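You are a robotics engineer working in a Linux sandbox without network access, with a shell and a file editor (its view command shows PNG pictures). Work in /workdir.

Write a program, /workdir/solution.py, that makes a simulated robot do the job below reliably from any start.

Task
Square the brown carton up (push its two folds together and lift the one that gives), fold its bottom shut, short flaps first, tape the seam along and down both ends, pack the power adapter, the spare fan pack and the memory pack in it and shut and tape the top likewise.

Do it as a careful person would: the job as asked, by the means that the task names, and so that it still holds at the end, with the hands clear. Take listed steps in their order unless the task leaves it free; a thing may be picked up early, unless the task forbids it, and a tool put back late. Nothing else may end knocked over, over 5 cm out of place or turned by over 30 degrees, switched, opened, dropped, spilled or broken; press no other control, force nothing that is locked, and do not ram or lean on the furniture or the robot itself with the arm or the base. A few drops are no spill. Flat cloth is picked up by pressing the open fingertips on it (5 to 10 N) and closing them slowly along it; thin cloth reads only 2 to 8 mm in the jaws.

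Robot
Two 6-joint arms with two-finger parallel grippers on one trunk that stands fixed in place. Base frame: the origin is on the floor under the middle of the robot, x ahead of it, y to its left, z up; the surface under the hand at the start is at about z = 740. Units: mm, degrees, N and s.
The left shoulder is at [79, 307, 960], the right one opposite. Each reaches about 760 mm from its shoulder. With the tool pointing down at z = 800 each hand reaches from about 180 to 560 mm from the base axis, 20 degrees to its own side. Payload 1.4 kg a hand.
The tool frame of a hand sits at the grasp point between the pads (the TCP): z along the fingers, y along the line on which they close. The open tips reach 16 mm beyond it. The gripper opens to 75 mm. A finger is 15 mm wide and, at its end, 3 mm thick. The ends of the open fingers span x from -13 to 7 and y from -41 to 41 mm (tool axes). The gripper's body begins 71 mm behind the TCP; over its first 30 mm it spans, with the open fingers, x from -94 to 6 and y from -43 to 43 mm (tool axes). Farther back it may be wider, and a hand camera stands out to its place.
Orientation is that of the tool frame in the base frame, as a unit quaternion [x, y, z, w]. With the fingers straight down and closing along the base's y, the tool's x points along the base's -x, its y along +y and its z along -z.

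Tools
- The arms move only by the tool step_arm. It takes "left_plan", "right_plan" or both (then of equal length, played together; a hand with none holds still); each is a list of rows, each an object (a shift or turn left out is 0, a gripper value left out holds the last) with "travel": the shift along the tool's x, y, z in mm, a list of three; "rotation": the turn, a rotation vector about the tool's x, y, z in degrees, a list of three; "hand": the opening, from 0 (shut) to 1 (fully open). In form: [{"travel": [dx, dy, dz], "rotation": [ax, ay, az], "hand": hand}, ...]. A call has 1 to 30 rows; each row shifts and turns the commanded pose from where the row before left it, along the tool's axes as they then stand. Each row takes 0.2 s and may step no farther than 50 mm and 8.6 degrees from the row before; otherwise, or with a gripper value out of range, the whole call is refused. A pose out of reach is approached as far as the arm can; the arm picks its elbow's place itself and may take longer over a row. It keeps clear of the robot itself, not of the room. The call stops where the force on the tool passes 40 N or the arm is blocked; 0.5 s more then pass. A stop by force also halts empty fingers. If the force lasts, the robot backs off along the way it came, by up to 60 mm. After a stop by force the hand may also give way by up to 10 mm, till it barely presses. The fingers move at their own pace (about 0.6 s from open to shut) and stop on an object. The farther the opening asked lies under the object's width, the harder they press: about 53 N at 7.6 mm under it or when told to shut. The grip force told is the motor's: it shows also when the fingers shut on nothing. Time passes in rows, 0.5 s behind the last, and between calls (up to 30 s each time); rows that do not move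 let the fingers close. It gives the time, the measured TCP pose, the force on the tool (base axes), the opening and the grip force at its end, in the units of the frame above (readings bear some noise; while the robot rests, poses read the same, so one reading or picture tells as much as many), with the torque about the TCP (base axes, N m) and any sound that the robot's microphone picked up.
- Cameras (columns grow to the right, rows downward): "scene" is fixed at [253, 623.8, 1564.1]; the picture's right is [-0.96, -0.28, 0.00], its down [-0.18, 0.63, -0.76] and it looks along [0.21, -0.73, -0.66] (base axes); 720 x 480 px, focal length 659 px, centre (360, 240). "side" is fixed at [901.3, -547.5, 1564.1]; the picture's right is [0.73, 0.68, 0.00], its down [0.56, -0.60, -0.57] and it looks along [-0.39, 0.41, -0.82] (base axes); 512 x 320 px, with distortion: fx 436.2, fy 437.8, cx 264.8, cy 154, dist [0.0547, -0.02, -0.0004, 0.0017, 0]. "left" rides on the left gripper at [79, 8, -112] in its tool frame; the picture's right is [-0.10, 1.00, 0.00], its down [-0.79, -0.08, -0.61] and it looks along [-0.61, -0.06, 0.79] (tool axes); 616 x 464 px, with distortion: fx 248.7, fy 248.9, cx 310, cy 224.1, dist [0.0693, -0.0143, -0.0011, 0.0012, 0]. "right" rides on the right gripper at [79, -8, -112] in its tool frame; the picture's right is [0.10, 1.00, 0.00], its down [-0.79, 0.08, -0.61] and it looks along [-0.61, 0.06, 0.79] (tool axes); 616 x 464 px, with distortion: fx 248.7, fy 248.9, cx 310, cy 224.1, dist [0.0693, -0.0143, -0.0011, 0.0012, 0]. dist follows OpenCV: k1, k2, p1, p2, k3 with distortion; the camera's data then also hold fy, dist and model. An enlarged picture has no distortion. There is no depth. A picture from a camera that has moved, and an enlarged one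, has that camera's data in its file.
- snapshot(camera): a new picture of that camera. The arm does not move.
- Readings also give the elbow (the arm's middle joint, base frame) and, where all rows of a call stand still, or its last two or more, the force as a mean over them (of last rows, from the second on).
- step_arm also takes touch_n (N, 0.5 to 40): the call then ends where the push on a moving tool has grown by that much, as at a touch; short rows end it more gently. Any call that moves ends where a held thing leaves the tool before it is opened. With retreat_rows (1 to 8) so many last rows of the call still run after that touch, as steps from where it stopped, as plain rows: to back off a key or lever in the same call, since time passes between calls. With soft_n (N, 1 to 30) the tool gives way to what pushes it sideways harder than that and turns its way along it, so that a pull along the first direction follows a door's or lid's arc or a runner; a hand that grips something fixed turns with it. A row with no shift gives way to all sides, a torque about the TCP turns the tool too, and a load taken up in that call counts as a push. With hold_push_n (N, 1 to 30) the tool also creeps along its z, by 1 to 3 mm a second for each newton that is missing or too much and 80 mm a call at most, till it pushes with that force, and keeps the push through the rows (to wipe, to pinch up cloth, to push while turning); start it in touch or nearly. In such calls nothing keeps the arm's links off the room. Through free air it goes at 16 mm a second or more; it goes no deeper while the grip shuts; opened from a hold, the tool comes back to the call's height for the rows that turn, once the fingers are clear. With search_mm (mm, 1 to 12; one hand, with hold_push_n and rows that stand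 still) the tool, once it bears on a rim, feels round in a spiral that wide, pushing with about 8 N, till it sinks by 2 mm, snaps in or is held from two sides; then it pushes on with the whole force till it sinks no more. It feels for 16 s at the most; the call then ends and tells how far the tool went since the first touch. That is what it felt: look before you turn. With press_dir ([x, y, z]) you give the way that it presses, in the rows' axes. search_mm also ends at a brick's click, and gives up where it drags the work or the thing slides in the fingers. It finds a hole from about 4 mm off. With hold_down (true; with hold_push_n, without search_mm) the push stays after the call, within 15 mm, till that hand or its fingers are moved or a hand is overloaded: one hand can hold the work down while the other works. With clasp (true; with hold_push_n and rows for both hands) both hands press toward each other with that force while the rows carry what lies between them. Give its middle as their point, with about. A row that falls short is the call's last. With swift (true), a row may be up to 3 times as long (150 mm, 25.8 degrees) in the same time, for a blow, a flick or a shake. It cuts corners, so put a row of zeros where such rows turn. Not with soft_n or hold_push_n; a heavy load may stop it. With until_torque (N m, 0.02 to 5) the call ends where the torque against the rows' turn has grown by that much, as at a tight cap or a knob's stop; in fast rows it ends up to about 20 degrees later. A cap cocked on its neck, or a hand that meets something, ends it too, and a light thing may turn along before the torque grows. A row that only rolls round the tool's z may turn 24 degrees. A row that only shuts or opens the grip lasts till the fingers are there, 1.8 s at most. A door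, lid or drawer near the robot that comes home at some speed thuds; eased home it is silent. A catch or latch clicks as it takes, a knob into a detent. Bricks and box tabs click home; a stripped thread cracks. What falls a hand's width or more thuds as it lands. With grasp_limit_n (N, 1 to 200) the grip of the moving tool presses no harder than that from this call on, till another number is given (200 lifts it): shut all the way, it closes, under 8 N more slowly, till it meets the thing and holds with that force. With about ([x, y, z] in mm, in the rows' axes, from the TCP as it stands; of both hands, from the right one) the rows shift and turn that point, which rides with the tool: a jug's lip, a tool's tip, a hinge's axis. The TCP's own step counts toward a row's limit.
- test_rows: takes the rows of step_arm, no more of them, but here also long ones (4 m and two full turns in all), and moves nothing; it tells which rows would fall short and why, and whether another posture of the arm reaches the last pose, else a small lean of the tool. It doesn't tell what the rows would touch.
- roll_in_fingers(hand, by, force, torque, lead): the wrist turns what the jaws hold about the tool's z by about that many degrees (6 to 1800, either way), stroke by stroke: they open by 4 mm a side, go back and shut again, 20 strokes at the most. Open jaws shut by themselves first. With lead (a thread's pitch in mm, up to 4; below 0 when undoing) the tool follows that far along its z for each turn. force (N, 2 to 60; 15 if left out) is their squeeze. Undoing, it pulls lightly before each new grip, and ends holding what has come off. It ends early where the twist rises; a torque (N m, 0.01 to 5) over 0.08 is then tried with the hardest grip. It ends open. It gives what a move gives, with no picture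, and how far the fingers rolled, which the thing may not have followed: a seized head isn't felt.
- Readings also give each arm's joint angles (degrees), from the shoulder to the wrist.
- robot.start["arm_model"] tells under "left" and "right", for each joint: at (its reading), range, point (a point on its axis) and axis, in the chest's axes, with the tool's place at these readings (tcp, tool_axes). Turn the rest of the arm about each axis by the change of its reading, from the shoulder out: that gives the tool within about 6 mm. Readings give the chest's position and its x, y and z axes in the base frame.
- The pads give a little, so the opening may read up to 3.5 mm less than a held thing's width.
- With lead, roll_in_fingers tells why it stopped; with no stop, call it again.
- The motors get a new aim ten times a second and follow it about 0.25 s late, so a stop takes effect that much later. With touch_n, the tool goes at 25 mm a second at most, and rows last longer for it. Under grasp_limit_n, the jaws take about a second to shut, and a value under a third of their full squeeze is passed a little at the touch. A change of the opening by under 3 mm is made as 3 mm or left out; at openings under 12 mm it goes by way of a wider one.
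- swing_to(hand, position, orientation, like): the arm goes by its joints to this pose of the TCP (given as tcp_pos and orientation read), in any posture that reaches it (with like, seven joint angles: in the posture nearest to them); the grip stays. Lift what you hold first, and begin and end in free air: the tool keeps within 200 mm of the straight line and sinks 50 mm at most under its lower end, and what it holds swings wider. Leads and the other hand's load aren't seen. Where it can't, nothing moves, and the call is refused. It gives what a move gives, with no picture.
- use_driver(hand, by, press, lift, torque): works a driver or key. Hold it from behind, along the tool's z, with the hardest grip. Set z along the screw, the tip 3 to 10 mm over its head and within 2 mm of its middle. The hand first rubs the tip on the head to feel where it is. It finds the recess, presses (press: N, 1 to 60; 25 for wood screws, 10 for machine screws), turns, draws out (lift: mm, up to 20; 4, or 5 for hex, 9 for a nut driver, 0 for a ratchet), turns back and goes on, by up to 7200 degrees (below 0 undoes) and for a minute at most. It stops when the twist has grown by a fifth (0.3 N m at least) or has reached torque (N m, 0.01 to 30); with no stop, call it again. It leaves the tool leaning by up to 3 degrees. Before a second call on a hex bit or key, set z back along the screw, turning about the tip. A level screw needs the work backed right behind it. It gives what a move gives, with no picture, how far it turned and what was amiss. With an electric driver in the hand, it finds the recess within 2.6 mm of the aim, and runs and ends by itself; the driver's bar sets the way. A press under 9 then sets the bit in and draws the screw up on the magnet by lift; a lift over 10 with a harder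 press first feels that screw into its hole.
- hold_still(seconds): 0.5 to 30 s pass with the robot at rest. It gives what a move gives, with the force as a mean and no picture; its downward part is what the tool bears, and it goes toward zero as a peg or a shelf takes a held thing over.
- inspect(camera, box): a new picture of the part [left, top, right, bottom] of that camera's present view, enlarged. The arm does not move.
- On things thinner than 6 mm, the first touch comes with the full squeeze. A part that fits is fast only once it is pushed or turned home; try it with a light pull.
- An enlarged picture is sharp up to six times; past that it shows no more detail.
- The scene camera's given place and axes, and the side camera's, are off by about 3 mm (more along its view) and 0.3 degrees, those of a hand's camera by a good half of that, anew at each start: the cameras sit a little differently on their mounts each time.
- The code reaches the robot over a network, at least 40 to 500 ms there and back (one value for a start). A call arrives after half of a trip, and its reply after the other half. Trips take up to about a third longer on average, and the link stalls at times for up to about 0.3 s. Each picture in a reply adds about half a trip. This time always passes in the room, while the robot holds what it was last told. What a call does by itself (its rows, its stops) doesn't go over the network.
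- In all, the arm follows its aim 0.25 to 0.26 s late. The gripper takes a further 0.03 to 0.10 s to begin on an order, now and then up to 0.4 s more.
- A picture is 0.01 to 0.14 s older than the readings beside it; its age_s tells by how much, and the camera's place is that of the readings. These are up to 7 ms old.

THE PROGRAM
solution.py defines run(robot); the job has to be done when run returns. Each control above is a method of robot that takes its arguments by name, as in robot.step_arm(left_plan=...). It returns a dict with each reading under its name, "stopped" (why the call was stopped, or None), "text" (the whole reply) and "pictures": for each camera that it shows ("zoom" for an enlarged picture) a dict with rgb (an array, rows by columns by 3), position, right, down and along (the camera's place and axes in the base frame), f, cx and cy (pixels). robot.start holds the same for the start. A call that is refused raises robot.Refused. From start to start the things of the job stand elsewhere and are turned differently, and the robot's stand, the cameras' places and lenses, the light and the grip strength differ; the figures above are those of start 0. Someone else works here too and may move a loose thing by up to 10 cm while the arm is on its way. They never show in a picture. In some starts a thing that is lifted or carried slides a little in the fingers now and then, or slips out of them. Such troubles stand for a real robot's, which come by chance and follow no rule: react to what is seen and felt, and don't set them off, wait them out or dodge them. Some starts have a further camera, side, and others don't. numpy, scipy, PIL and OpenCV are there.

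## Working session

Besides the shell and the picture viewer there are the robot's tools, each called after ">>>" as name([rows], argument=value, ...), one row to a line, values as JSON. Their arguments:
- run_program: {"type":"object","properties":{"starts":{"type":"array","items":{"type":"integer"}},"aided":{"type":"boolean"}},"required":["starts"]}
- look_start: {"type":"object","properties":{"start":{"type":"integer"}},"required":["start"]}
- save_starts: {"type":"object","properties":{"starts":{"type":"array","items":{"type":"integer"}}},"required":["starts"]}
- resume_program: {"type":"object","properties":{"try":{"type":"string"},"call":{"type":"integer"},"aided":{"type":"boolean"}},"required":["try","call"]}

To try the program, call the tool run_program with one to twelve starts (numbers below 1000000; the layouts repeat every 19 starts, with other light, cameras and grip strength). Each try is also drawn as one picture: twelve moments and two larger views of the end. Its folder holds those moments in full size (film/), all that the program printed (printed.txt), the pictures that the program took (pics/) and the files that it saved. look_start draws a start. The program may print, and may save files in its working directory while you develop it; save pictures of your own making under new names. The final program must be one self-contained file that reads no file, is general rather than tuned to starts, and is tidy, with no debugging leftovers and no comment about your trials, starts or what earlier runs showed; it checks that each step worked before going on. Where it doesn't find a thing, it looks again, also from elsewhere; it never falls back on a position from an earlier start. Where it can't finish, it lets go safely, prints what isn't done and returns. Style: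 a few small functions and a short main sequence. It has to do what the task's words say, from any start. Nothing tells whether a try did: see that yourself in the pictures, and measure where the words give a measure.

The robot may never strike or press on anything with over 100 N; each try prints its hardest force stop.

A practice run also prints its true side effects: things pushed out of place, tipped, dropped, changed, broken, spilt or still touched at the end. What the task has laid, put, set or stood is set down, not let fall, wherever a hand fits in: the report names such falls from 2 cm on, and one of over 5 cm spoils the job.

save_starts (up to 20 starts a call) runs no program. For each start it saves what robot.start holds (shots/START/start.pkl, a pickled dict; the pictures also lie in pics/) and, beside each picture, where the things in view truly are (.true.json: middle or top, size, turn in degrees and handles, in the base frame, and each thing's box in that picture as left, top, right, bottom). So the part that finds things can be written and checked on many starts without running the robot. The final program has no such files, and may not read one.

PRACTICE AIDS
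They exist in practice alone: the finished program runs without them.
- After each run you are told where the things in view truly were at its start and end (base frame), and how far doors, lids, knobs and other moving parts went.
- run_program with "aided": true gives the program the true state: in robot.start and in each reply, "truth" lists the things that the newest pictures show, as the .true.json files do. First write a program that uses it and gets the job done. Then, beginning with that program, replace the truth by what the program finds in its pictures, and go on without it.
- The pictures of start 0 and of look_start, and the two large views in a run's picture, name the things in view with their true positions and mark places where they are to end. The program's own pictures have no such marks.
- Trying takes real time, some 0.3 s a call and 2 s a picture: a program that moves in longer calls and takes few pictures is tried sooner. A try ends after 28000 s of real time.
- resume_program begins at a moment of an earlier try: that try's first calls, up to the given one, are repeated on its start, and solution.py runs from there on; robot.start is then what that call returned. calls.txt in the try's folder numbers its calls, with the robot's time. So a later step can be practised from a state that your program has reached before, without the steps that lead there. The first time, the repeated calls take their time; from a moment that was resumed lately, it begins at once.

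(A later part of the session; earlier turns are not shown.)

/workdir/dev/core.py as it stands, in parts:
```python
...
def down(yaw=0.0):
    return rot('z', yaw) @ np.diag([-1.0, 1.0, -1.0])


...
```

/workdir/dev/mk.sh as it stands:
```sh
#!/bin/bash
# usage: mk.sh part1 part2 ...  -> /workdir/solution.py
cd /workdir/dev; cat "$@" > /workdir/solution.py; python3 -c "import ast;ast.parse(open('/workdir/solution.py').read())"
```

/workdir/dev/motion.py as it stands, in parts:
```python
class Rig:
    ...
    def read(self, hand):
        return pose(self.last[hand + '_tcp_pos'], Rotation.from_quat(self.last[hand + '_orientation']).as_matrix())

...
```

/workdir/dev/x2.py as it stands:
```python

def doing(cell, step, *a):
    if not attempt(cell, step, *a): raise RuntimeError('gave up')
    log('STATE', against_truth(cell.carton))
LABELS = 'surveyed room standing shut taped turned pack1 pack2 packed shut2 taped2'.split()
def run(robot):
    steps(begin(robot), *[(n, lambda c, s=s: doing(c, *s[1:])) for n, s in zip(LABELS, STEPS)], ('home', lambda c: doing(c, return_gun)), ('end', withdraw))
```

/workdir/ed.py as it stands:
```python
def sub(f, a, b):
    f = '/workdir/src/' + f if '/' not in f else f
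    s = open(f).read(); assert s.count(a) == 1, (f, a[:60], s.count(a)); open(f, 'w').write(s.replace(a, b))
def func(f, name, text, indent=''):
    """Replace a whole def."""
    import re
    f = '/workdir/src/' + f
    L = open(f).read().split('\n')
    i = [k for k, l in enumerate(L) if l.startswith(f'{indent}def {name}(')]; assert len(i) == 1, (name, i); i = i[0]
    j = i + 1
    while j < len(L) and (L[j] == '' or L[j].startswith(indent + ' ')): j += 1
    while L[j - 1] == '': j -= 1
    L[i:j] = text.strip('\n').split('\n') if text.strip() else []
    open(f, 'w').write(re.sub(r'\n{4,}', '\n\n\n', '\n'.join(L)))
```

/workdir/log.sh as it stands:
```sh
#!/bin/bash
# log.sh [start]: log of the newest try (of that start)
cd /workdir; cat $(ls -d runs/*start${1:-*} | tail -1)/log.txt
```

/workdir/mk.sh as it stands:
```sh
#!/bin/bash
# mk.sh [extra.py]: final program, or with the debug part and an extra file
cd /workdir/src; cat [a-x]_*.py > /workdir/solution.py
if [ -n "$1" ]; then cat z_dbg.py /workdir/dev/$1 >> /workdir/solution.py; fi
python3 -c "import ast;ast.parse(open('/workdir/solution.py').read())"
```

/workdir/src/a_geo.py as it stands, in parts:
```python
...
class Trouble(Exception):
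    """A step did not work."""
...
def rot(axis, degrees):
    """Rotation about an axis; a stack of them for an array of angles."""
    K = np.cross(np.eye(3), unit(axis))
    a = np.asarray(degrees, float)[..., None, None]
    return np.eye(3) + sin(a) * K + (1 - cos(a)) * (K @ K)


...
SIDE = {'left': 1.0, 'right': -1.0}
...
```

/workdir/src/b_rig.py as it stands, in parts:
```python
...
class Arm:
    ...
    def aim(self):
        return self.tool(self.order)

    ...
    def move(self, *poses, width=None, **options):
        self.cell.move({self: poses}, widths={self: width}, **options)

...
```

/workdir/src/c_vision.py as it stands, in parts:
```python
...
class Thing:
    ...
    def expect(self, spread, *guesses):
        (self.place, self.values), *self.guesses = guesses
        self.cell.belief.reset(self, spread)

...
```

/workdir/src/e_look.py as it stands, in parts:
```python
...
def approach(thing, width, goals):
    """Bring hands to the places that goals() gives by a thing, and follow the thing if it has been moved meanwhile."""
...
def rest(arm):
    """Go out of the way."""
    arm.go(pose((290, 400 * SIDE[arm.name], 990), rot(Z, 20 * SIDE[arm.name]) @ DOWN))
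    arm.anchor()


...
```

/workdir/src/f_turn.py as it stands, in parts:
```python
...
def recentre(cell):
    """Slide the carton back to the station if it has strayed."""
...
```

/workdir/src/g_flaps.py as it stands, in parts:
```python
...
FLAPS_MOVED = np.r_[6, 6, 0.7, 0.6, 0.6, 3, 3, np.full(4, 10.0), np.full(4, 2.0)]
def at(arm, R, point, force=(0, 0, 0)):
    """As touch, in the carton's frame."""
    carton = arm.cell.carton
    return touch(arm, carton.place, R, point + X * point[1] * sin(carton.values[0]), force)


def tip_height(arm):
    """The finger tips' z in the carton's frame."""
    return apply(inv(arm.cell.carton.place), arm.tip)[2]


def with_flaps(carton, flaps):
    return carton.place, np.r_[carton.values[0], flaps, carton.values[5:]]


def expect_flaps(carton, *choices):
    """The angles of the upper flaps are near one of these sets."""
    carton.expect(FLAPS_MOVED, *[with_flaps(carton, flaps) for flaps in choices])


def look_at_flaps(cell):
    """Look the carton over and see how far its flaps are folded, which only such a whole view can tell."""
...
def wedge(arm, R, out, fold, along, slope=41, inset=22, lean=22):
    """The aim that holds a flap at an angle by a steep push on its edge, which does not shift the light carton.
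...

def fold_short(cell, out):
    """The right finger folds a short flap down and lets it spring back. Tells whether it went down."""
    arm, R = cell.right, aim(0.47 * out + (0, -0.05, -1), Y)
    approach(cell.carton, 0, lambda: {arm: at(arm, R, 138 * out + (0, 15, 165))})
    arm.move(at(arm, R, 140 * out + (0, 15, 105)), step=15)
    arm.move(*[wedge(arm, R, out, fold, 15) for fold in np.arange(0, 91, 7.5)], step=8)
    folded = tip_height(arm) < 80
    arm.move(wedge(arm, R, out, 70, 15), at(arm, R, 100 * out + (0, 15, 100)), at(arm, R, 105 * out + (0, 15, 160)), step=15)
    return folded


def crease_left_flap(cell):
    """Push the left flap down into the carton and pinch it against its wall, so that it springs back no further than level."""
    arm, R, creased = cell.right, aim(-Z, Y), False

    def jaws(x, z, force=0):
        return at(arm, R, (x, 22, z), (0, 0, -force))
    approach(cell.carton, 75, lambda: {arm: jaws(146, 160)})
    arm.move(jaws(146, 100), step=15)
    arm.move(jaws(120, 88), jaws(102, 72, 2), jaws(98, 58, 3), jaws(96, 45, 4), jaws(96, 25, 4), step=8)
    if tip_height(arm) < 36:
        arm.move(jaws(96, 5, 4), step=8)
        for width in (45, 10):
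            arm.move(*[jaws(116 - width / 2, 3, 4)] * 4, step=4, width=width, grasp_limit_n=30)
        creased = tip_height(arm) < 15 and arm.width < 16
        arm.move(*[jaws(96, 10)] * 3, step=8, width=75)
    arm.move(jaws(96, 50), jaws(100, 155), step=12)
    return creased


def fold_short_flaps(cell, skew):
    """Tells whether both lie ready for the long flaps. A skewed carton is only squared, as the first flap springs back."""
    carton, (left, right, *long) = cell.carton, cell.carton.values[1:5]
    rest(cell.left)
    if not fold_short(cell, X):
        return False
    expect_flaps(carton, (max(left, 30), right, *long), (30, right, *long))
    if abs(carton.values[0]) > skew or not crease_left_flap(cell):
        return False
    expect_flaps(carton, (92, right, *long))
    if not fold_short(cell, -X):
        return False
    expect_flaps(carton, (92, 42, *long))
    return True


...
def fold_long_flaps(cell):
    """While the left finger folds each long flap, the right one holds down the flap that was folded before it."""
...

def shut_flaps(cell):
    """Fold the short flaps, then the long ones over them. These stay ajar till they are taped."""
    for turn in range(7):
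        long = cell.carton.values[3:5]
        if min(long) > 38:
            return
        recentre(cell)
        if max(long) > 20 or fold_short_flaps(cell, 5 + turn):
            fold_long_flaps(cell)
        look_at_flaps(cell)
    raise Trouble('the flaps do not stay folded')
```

```bash
cd /workdir && cat > /tmp/e.py <<'EOF'
exec(open('/workdir/ed.py').read())
func('g_flaps.py', 'with_flaps', '''
def with_flaps(carton, flaps, first=1):
    """A guess at the carton with other angles for its flaps, from the first-named of its values on."""
    return carton.place, np.r_[carton.values[:first], flaps, carton.values[first + np.size(flaps):]]
''')
func('g_flaps.py', 'expect_flaps', '''
def expect_flaps(carton, *choices, first=1):
    carton.expect(FLAPS_MOVED, *[with_flaps(carton, flaps, first) for flaps in choices])
''')
func('g_flaps.py', 'fold_short', '''
def fold_short(cell, out):
    """The right finger folds a short flap down and lets it spring back. Tells whether it went down."""
    arm, carton, R = cell.right, cell.carton, aim(0.47 * out + (0, -0.05, -1), Y)
    index, sprung = (1, 30) if out[0] > 0 else (2, 42)
    approach(carton, 0, lambda: {arm: at(arm, R, 138 * out + (0, 15, 165))})
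    arm.move(at(arm, R, 140 * out + (0, 15, 105)), step=15)
    arm.move(*[wedge(arm, R, out, fold, 15) for fold in np.arange(0, 91, 7.5)], step=8)
    folded = tip_height(arm) < 80
    arm.move(wedge(arm, R, out, 70, 15), at(arm, R, 100 * out + (0, 15, 100)), at(arm, R, 105 * out + (0, 15, 160)), step=15)
    expect_flaps(carton, *sorted({max(carton.values[index], sprung), sprung}, reverse=True) if folded else (0, sprung), first=index)
    return folded
''')
sub('g_flaps.py', '''    arm.move(jaws(96, 50), jaws(100, 155), step=12)
    return creased''', '''    arm.move(jaws(96, 50), jaws(100, 155), step=12)
    expect_flaps(cell.carton, 92 if creased else 30)
    return creased''')
func('g_flaps.py', 'fold_short_flaps', '''
def spread_long_flaps(cell):
    """Bend both long flaps outward at once, for one that leans in bars the short flaps."""
    axes = {cell.left: aim((-1.2, 0.2, -1), Y) @ rot(Z, 70), cell.right: aim((0.2, -0.6, -1), Y) @ rot(Z, 90)}

    def tips(*stages):
        return {arm: [at(arm, R, -SIDE[arm.name] * y * Y + z * Z, -SIDE[arm.name] * force * Y) for y, z, force in stages] for arm, R in axes.items()}
    approach(cell.carton, 0, lambda: {arm: T for arm, (T,) in tips((44, 155, 0)).items()})
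    cell.move(tips((44, 100, 0), (62, 100, 1), (87, 100, 6), (50, 100, 0), (44, 155, 0)), step=8)
''')
func('g_flaps.py', 'shut_flaps', '''
def shut_flaps(cell):
    """Fold the short flaps, then the long ones over them. These stay ajar till they are taped.

    A short flap jams in a skewed carton, but squares it as it springs back."""
    for turn in range(7):
        skew, _, _, *long = cell.carton.values[:5]
        if min(long) > 38:
            return
        recentre(cell)
        rest(cell.left)
        begun = max(long) > 28
        if not begun and abs(skew) > 5 + turn:
            fold_short(cell, X)
        elif begun or fold_short(cell, X) and crease_left_flap(cell) and fold_short(cell, -X):
            fold_long_flaps(cell)
        else:
            spread_long_flaps(cell)
        look_at_flaps(cell)
    raise Trouble('the flaps do not stay folded')
''')
sub('g_flaps.py', "expect_flaps(carton, *sorted({max(carton.values[index], sprung), sprung}, reverse=True) if folded else (0, sprung), first=index)",
 "expect_flaps(carton, max(carton.values[index], sprung) if folded else 0, sprung, first=index)")
EOF
python3 /tmp/e.py; ./mk.sh x2.py; grep CHECKPOINT runs/092_start1{02,05,11}/log.txt
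```

```text
runs/092_start102/log.txt:CHECKPOINT surveyed 30 t 68.1
runs/092_start102/log.txt:CHECKPOINT room 47 t 97.0
runs/092_start102/log.txt:CHECKPOINT standing 82 t 180.9
runs/092_start102/log.txt:CHECKPOINT shut 182 t 448.7
runs/092_start102/log.txt:CHECKPOINT taped 265 t 656.6
runs/092_start102/log.txt:CHECKPOINT turned 297 t 734.4
runs/092_start102/log.txt:CHECKPOINT pack1 318 t 784.9
runs/092_start102/log.txt:CHECKPOINT pack2 338 t 831.8
runs/092_start102/log.txt:CHECKPOINT packed 359 t 878.4
runs/092_start105/log.txt:CHECKPOINT surveyed 32 t 68.0
runs/092_start105/log.txt:CHECKPOINT room 83 t 160.8
runs/092_start105/log.txt:CHECKPOINT standing 122 t 250.3
runs/092_start105/log.txt:CHECKPOINT shut 174 t 362.4
runs/092_start105/log.txt:CHECKPOINT taped 256 t 561.7
runs/092_start105/log.txt:CHECKPOINT turned 290 t 641.8
runs/092_start105/log.txt:CHECKPOINT pack1 310 t 689.6
runs/092_start105/log.txt:CHECKPOINT pack2 331 t 739.2
runs/092_start105/log.txt:CHECKPOINT packed 351 t 784.4
runs/092_start105/log.txt:CHECKPOINT shut2 374 t 829.9
runs/092_start111/log.txt:CHECKPOINT surveyed 41 t 84.4
runs/092_start111/log.txt:CHECKPOINT room 78 t 156.4
runs/092_start111/log.txt:CHECKPOINT standing 113 t 240.1
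```

>>> resume_program(try="092_start102", call=359, aided=true)

```text
start 102: the program ran to its end; ended at 1380 s after 207 calls; force stops 0; side effects: none; picture: runs/095_start102/film.png
truly, at the start (base frame, mm): brown carton middle [391.0, -60.0, 750.0], turned -105.0 degrees; power adapter middle [506.0, 168.0, 763.0], turned -148.0 degrees; brown carton inside top [352.0, -50.0, 826.0], turned -105.0 degrees; spare fan pack middle [297.0, 154.0, 761.0], turned 53.0 degrees; memory pack middle [388.0, 223.0, 758.0], turned -179.0 degrees; brown carton back bottom flap middle [271.0, -184.0, 759.0], turned to 0.0 degrees (shut 90.0, open 0.0); brown carton back wall middle [352.0, -205.0, 759.0], turned to 178.0 degrees (shut 90.0, open 0.0); brown carton front bottom flap middle [310.0, -39.0, 750.0], turned to 0.0 degrees (shut 90.0, open 0.0); brown carton left bottom flap middle [322.0, -6.0, 756.0], turned to 0.0 degrees (shut 90.0, open 0.0); grey work board middle [402.0, -121.0, 744.0], turned -90.0 degrees; brown carton left wall middle [400.0, -26.0, 756.0], turned to 2.0 degrees (shut 90.0, open 0.0); brown carton back top flap middle [433.0, -227.0, 759.0], turned to 0.0 degrees (shut 90.0, open 0.0); brown carton front top flap middle [472.0, -82.0, 750.0], turned to 0.0 degrees (shut 90.0, open 0.0); brown carton left top flap middle [477.0, -47.0, 756.0], turned to 0.0 degrees (shut 90.0, open 0.0); red tape gun middle [398.0, -429.0, 777.0], turned 6.0 degrees; carton leaflet middle [708.0, -40.0, 873.0], turned -89.0 degrees
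truly, at the end (base frame, mm): brown carton middle [486.0, -71.0, 795.0], turned -47.0 degrees; power adapter middle [430.0, -188.0, 770.0], turned -136.0 degrees; brown carton inside top [429.0, -123.0, 756.0], turned -47.0 degrees; spare fan pack middle [493.0, -143.0, 768.0], turned 43.0 degrees; memory pack middle [484.0, -149.0, 791.0], turned -137.0 degrees; red tape gun middle [399.0, -431.0, 777.0], turned 6.0 degrees; brown carton back wall middle [374.0, -176.0, 795.0], turned to 90.6 degrees (shut 90.0, open 0.0); brown carton back top flap middle [402.0, -150.0, 841.0], turned to 90.2 degrees (shut 90.0, open 0.0); brown carton right top flap middle [480.0, -178.0, 837.0], turned to 90.0 degrees (shut 90.0, open 0.0); brown carton right wall middle [506.0, -206.0, 795.0], turned to 89.4 degrees (shut 90.0, open 0.0); brown carton back bottom flap middle [402.0, -150.0, 750.0], turned to 90.0 degrees (shut 90.0, open 0.0); brown carton front top flap middle [458.0, -97.0, 841.0], turned to 90.3 degrees (shut 90.0, open 0.0); brown carton left top flap middle [380.0, -69.0, 833.0], turned to 96.1 degrees (shut 90.0, open 0.0); grey work board middle [402.0, -121.0, 744.0], turned -90.0 degrees; brown carton left wall middle [354.0, -41.0, 795.0], turned to 89.4 degrees (shut 90.0, open 0.0); brown carton left bottom flap middle [380.0, -69.0, 757.0], turned to 95.0 degrees (shut 90.0, open 0.0)
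truly, parts that move: brown carton back bottom flap turns from 90 (shut) to 0 (open) degrees: 0 at the start, -14.3 to 90.3 on the way, 90 at the end; brown carton back wall turns from 90 (shut) to 0 (open) degrees: 178 at the start, 45 to 178 on the way, 90.6 at the end; brown carton front bottom flap turns from 90 (shut) to 0 (open) degrees: 0 at the start, -3.6 to 90.8 on the way, 90 at the end; brown carton left bottom flap turns from 90 (shut) to 0 (open) degrees: 0 at the start, 0 to 171.6 on the way, 95 at the end; brown carton left wall turns from 90 (shut) to 0 (open) degrees: 2 at the start, 2 to 135 on the way, 89.4 at the end; brown carton back top flap turns from 90 (shut) to 0 (open) degrees: 0 at the start, -6.3 to 90.7 on the way, 90.2 at the end; brown carton front top flap turns from 90 (shut) to 0 (open) degrees: 0 at the start, -9.7 to 90.3 on the way, 90.3 at the end; brown carton left top flap turns from 90 (shut) to 0 (open) degrees: 0 at the start, -0.4 to 172 on the way, 96.1 at the end
Trouble: a move was stopped: out of reach.
```

```bash
cd /workdir; ./log.sh 102 | cut -c1-150 | head -100; ./log.sh 102 | grep -B6 -A3 TROUBLE | cut -c1-220
```

```text
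RESUMED /workdir/runs/092_start102/cp_packed.pkl
see1 scene carton 0.93/64 d3.2 err 0,-4,-1,0 T -1,0,1,6,-1 E -1,0,1,6,-1
see2 right carton 0.96/123 d2.0 err 0,-3,0,0 T -1,0,1,6,-1 E -1,0,1,6,-1
[365] r 139,18,107 F-1,-2,0 | 422,-111,795 y133 t0 -1,0,1,6,-1
MOVED power adapter 425,-176,770 -> 438,-192,770 in move call 365 366
MOVED spare fan pack 487,-131,768 -> 501,-146,768 in move call 365 366
MOVED memory pack 478,-137,791 -> 492,-153,791 in move call 365 366
[366] r 124,16,97 F6,0,18 | 436,-127,795 y133 t0 -1,2,1,6,-1
[367] r 125,16,155 F-2,-4,1 | 436,-127,795 y133 t0 -1,2,1,6,-1
      [368] left hand out of reach, approached as far as the arm can: row 17 (row 17: the arm would meet the other arm; short by 14.0 mm and 2.0 degre
TROUBLE a move was stopped: out of reach < go approach spread_long_flaps shut_flaps doing
PRINT Trouble: a move was stopped: out of reach.
      [369] left hand out of reach, approached as far as the arm can: row 1 (row 1: the arm would meet the other arm; short by 4.0 mm and 0.0 degrees)
TROUBLE a move was stopped: out of reach < draw_back withdraw doing
[369] l 44,-91,151 F2,0,0 | 436,-127,795 y133 t0 -1,2,1,6,-1
      [370] left hand out of reach, approached as far as the arm can: row 1 (row 1: the arm would meet the other arm; short by 11.0 mm and 0.0 degrees
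TROUBLE a move was stopped: out of reach < draw_back withdraw doing
[370] l 44,-91,151 F1,-1,-2 | 436,-127,795 y133 t0 -1,2,1,6,-1
      [371] left hand out of reach, approached as far as the arm can: row 1 (row 1: the arm would meet the other arm; short by 10.0 mm and 0.0 degrees
TROUBLE a move was stopped: out of reach < draw_back withdraw doing
[371] l 44,-91,151 F1,-1,-2 | 436,-127,795 y133 t0 -1,2,1,6,-1
[372] r 118,22,235 F-1,-2,1 | 436,-127,795 y133 t0 -1,2,1,6,-1
see3 left carton 0.92/122 d2.3 err -1,-5,0,0 T -1,2,1,6,-1 E -1,0,-2,5,-1
see4 scene carton 0.94/60 d3.6 err 0,-3,0,0 T -1,2,1,6,-1 E -1,1,-1,5,-1
see5 right carton 0.85/117 d3.9 err 0,-3,0,0 T -1,2,1,6,-1 E -1,1,-2,5,-1
[386] r 138,17,107 F1,4,-1 | 436,-127,795 y133 t0 -1,2,1,6,-1
MOVED power adapter 438,-192,770 -> 453,-209,770 in move call 386 387
MOVED spare fan pack 501,-146,768 -> 516,-164,768 in move call 386 387
MOVED memory pack 492,-153,791 -> 507,-170,791 in move call 386 387
[387] r 122,15,98 F6,2,19 | 451,-145,795 y133 t0 -1,2,1,6,-1
[388] r 125,17,155 F1,1,-1 | 452,-145,795 y133 t0 -1,1,1,6,-1
see6 scene carton 0.91/84 d3.0 err -2,-2,0,0 T -1,1,1,6,-1 E -1,0,-2,6,-1
see7 left carton 0.93/158 d2.7 err -1,-3,0,0 T -1,1,1,6,-1 E -1,1,-2,5,0
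see8 right carton 0.90/184 d1.2 err -1,-2,0,0 T -1,1,1,6,-1 E 0,1,-1,6,0
see9 scene carton 0.91/85 d2.7 err -1,-2,0,0 T -1,1,1,6,-1 E 0,1,1,7,0
see10 left carton 0.90/207 d2.5 err -1,-2,0,0 T -1,1,1,6,-1 E 0,1,1,6,0
see11 right carton 0.91/135 d1.4 err -1,-3,0,0 T -1,1,1,6,-1 E 0,1,1,6,0
[400] l 0,-46,149 F2,0,-1 r -2,48,153 F0,1,-1 | 452,-145,795 y133 t0 -1,1,1,-6,-4
see12 left carton 0.91/113 d2.1 err -1,-4,0,0 T -1,1,1,-6,-4 E -1,1,0,-7,-4
see13 scene carton 0.90/82 d3.1 err -1,-3,0,0 T -1,1,1,-6,-4 E -1,1,1,-6,-4
see14 left carton 0.94/48 d4.3 err -1,-3,0,0 T -1,1,1,-6,-4 E -1,1,1,-7,-4
see15 right carton 0.95/96 d2.2 err -1,-2,1,0 T -1,1,1,-6,-4 E 0,1,1,-7,-3
MOVED power adapter 453,-209,770 -> 429,-185,770 in move call 406 410
MOVED spare fan pack 516,-164,768 -> 491,-139,768 in move call 406 410
MOVED memory pack 507,-170,791 -> 482,-145,791 in move call 406 410
[410] l 115,-4,33 F6,0,0 r -116,2,32 F-11,-1,-1 | 427,-120,795 y133 t0 -1,1,1,-6,-4
[411] l 154,1,88 F-1,0,0 r -143,2,86 F3,2,0 | 425,-119,795 y133 t0 -1,1,1,-6,-4
see16 left carton 0.84/124 d2.1 err 0,-3,0,1 T -1,1,1,-6,-4 E 0,1,0,-7,-4
see17 scene carton 0.92/60 d3.6 err 0,-3,0,0 T -1,1,1,-6,-4 E 0,1,0,-7,-4
see18 right carton 0.91/123 d2.5 err 0,-3,0,0 T -1,1,1,-6,-4 E -1,1,0,-7,-4
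[423] r 136,17,108 F0,0,0 | 425,-119,795 y133 t0 -1,1,1,-6,-4
[424] r 59,15,48 F0,-3,5 | 426,-119,795 y133 t0 -1,85,1,-6,-4
[425] r 102,16,157 F-1,-1,-1 | 426,-119,795 y133 t0 -1,42,1,-6,-4
see19 scene carton 0.94/61 d4.3 err -1,-3,0,-1 T -1,42,1,-6,-4 E -1,30,0,-6,-4
see20 right carton 0.81/128 d1.9 err 0,-3,0,-1 T -1,42,1,-6,-4 E 0,30,-1,-6,-5
[429] r 143,24,103 F0,0,1 w75 | 426,-119,795 y133 t0 -1,42,1,-6,-4
[430] r 94,22,29 F1,0,4 w75 | 426,-119,795 y133 t0 -1,106,1,-6,-4
[431] r 96,22,7 F1,2,3 w75 | 426,-119,795 y133 t0 -1,125,?,-6,-4
[432] r 88,23,1 F-1,-1,2 w46 | 424,-119,795 y133 t0 -1,134,?,-6,-4
      [433] stopped in row 8 (right hand): the held thing left the tool; the commanded pose is now the measured one
[434] r 108,23,-1 F-1,1,2 w9 | 428,-122,795 y133 t0 -1,172,?,-6,-4
[435] r 96,25,8 F0,1,1 w75 | 428,-122,795 y133 t0 -1,125,?,-6,-4
[436] r 100,24,151 F-1,0,-1 w75 | 428,-122,795 y133 t0 -1,96,1,-6,-4
see21 scene carton 0.94/62 d4.5 err -1,-2,0,-1 T -1,96,1,-6,-4 E -1,92,-1,-7,-5
see22 right carton 1.00/130 d1.9 err -1,-2,0,-1 T -1,96,1,-6,-4 E -1,92,0,-7,-4
[440] r -140,18,108 F0,-1,0 | 428,-122,795 y133 t0 -1,96,1,-6,-4
[441] r -65,18,49 F-1,1,5 | 428,-122,795 y133 t0 -1,96,84,-6,-4
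[442] r -106,19,156 F0,1,-1 | 428,-122,795 y133 t0 -1,96,42,-6,-4
see23 left carton 0.92/87 d6.4 err -2,-4,0,-1 T -1,96,42,-6,-4 E 0,92,42,-8,-5
see24 left carton 0.84/107 d2.5 err -1,-5,0,-1 T -1,96,42,-6,-4 E 0,92,43,-7,-4
see25 scene carton 0.94/120 d2.6 err -1,-2,0,-1 T -1,96,42,-6,-4 E -1,92,43,-6,-4
see26 right carton 0.97/177 d1.5 err -1,-3,0,-1 T -1,96,42,-6,-4 E -1,92,43,-7,-4
[450] r -97,-19,113 F1,-1,0 | 428,-122,795 y133 t0 -1,96,42,-6,-4
[451] r -61,-13,38 F-2,0,4 | 428,-122,795 y133 t0 -1,96,96,-6,-4
[453] l 51,103,129 F0,-1,0 | 428,-122,795 y133 t0 -1,96,97,-6,-4
[455] l 54,22,49 F0,0,7 | 428,-122,795 y133 t0 -1,96,97,91,-4
[456] r -57,35,47 F0,1,10 | 428,-122,795 y133 t0 -1,96,90,90,-4
[457] l 95,42,155 F-3,0,0 | 428,-122,795 y133 t0 -1,96,90,90,-4
[459] l 53,-101,128 F0,1,0 | 428,-122,795 y133 t0 -1,96,90,90,-4
[461] l 55,-21,49 F0,1,9 | 428,-122,795 y133 t0 -1,96,90,90,90
[462] l 95,-38,154 F-1,0,0 | 428,-122,795 y133 t0 -1,96,90,90,50
[463] r -61,53,145 F1,2,-2 | 428,-122,795 y133 t0 -1,96,88,52,50
see27 left carton 0.90/146 d1.4 err -1,-3,0,0 T -1,96,88,52,50 E -1,92,85,51,49
STATE err -1,-3,0,0 T -1,96,88,52,50 E -1,92,85,51,49
CHECKPOINT shut2 467 t 1132.5
see28 right tape gun 0.94/112 d1.3 err -3,-4,0 -0.6
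see29 scene tape gun NO
see30 right tape gun 1.00/151 d0.8 err -2,-3,0 -0.3
[475] r -210,286,9 F0,0,0 w55 | 428,-122,795 y133 t0 -1,96,88,52,50
[476] r -210,285,-29 F0,0,1 w55 | 428,-122,795 y133 t0 -1,96,88,52,50
[477] r -210,285,-30 F1,1,0 w22 | 428,-122,795 y133 t0 -1,96,88,52,50
[478] r -282,102,-1 F-2,0,-5 w22 | 428,-122,795 y133 t0 -1,96,88,52,50
[479] r -279,104,42 F1,-1,-4 w22 | 428,-122,795 y133 t0 -1,96,88,52,50
see31 scene carton 0.93/90 d2.7 err 0,-3,0,0 T -1,96,88,52,50 E -1,92,85,51,49
see32 left carton 0.88/112 d2.3 err 0,-3,0,0 T -1,96,88,52,50 E -1,92,85,51,49
see33 right carton NO
see34 right tape gun 0.93/77 d7.7 err -1,-5,1 -8.1
HOLD tape gun 1,-1,-2 0,0,-1
[487] l 69,1,71 F0,0,3 w72 | 428,-122,795 y133 t0 -1,96,88,63,62
[488] l 68,2,55 F0,-2,8 w46 | 428,-122,795 y133 t0 -1,96,89,84,83
MOVED power adapter 425,-176,770 -> 438,-192,770 in move call 365 366
MOVED spare fan pack 487,-131,768 -> 501,-146,768 in move call 365 366
MOVED memory pack 478,-137,791 -> 492,-153,791 in move call 365 366
[366] r 124,16,97 F6,0,18 | 436,-127,795 y133 t0 -1,2,1,6,-1
[367] r 125,16,155 F-2,-4,1 | 436,-127,795 y133 t0 -1,2,1,6,-1
      [368] left hand out of reach, approached as far as the arm can: row 17 (row 17: the arm would meet the other arm; short by 14.0 mm and 2.0 degrees)
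TROUBLE a move was stopped: out of reach < go approach spread_long_flaps shut_flaps doing
PRINT Trouble: a move was stopped: out of reach.
      [369] left hand out of reach, approached as far as the arm can: row 1 (row 1: the arm would meet the other arm; short by 4.0 mm and 0.0 degrees)
TROUBLE a move was stopped: out of reach < draw_back withdraw doing
[369] l 44,-91,151 F2,0,0 | 436,-127,795 y133 t0 -1,2,1,6,-1
      [370] left hand out of reach, approached as far as the arm can: row 1 (row 1: the arm would meet the other arm; short by 11.0 mm and 0.0 degrees)
TROUBLE a move was stopped: out of reach < draw_back withdraw doing
[370] l 44,-91,151 F1,-1,-2 | 436,-127,795 y133 t0 -1,2,1,6,-1
      [371] left hand out of reach, approached as far as the arm can: row 1 (row 1: the arm would meet the other arm; short by 10.0 mm and 0.0 degrees)
TROUBLE a move was stopped: out of reach < draw_back withdraw doing
[371] l 44,-91,151 F1,-1,-2 | 436,-127,795 y133 t0 -1,2,1,6,-1
[372] r 118,22,235 F-1,-2,1 | 436,-127,795 y133 t0 -1,2,1,6,-1
see3 left carton 0.92/122 d2.3 err -1,-5,0,0 T -1,2,1,6,-1 E -1,0,-2,5,-1
```

View /workdir/runs/095_start102/film.png

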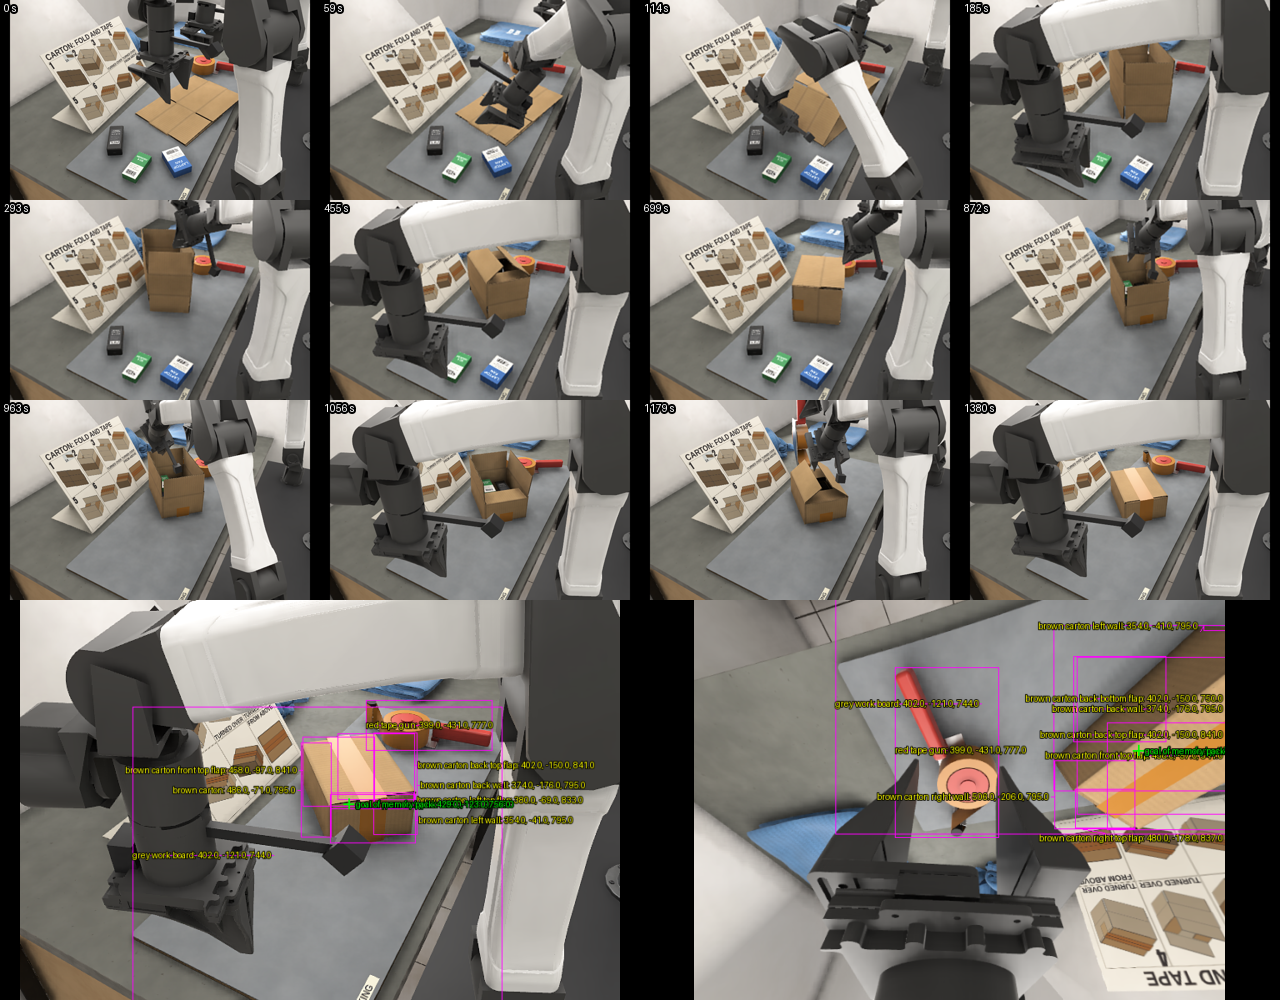

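```bash
cd /workdir && cat > /tmp/e.py <<'EOF'
exec(open('/workdir/ed.py').read())
sub('g_flaps.py', '''for arm, R in axes.items()}
    approach(''', '''for arm, R in axes.items()}
    rest(cell.right)
    approach(''')
EOF
python3 /tmp/e.py; ./mk.sh x2.py
```

```text
(no output)
```

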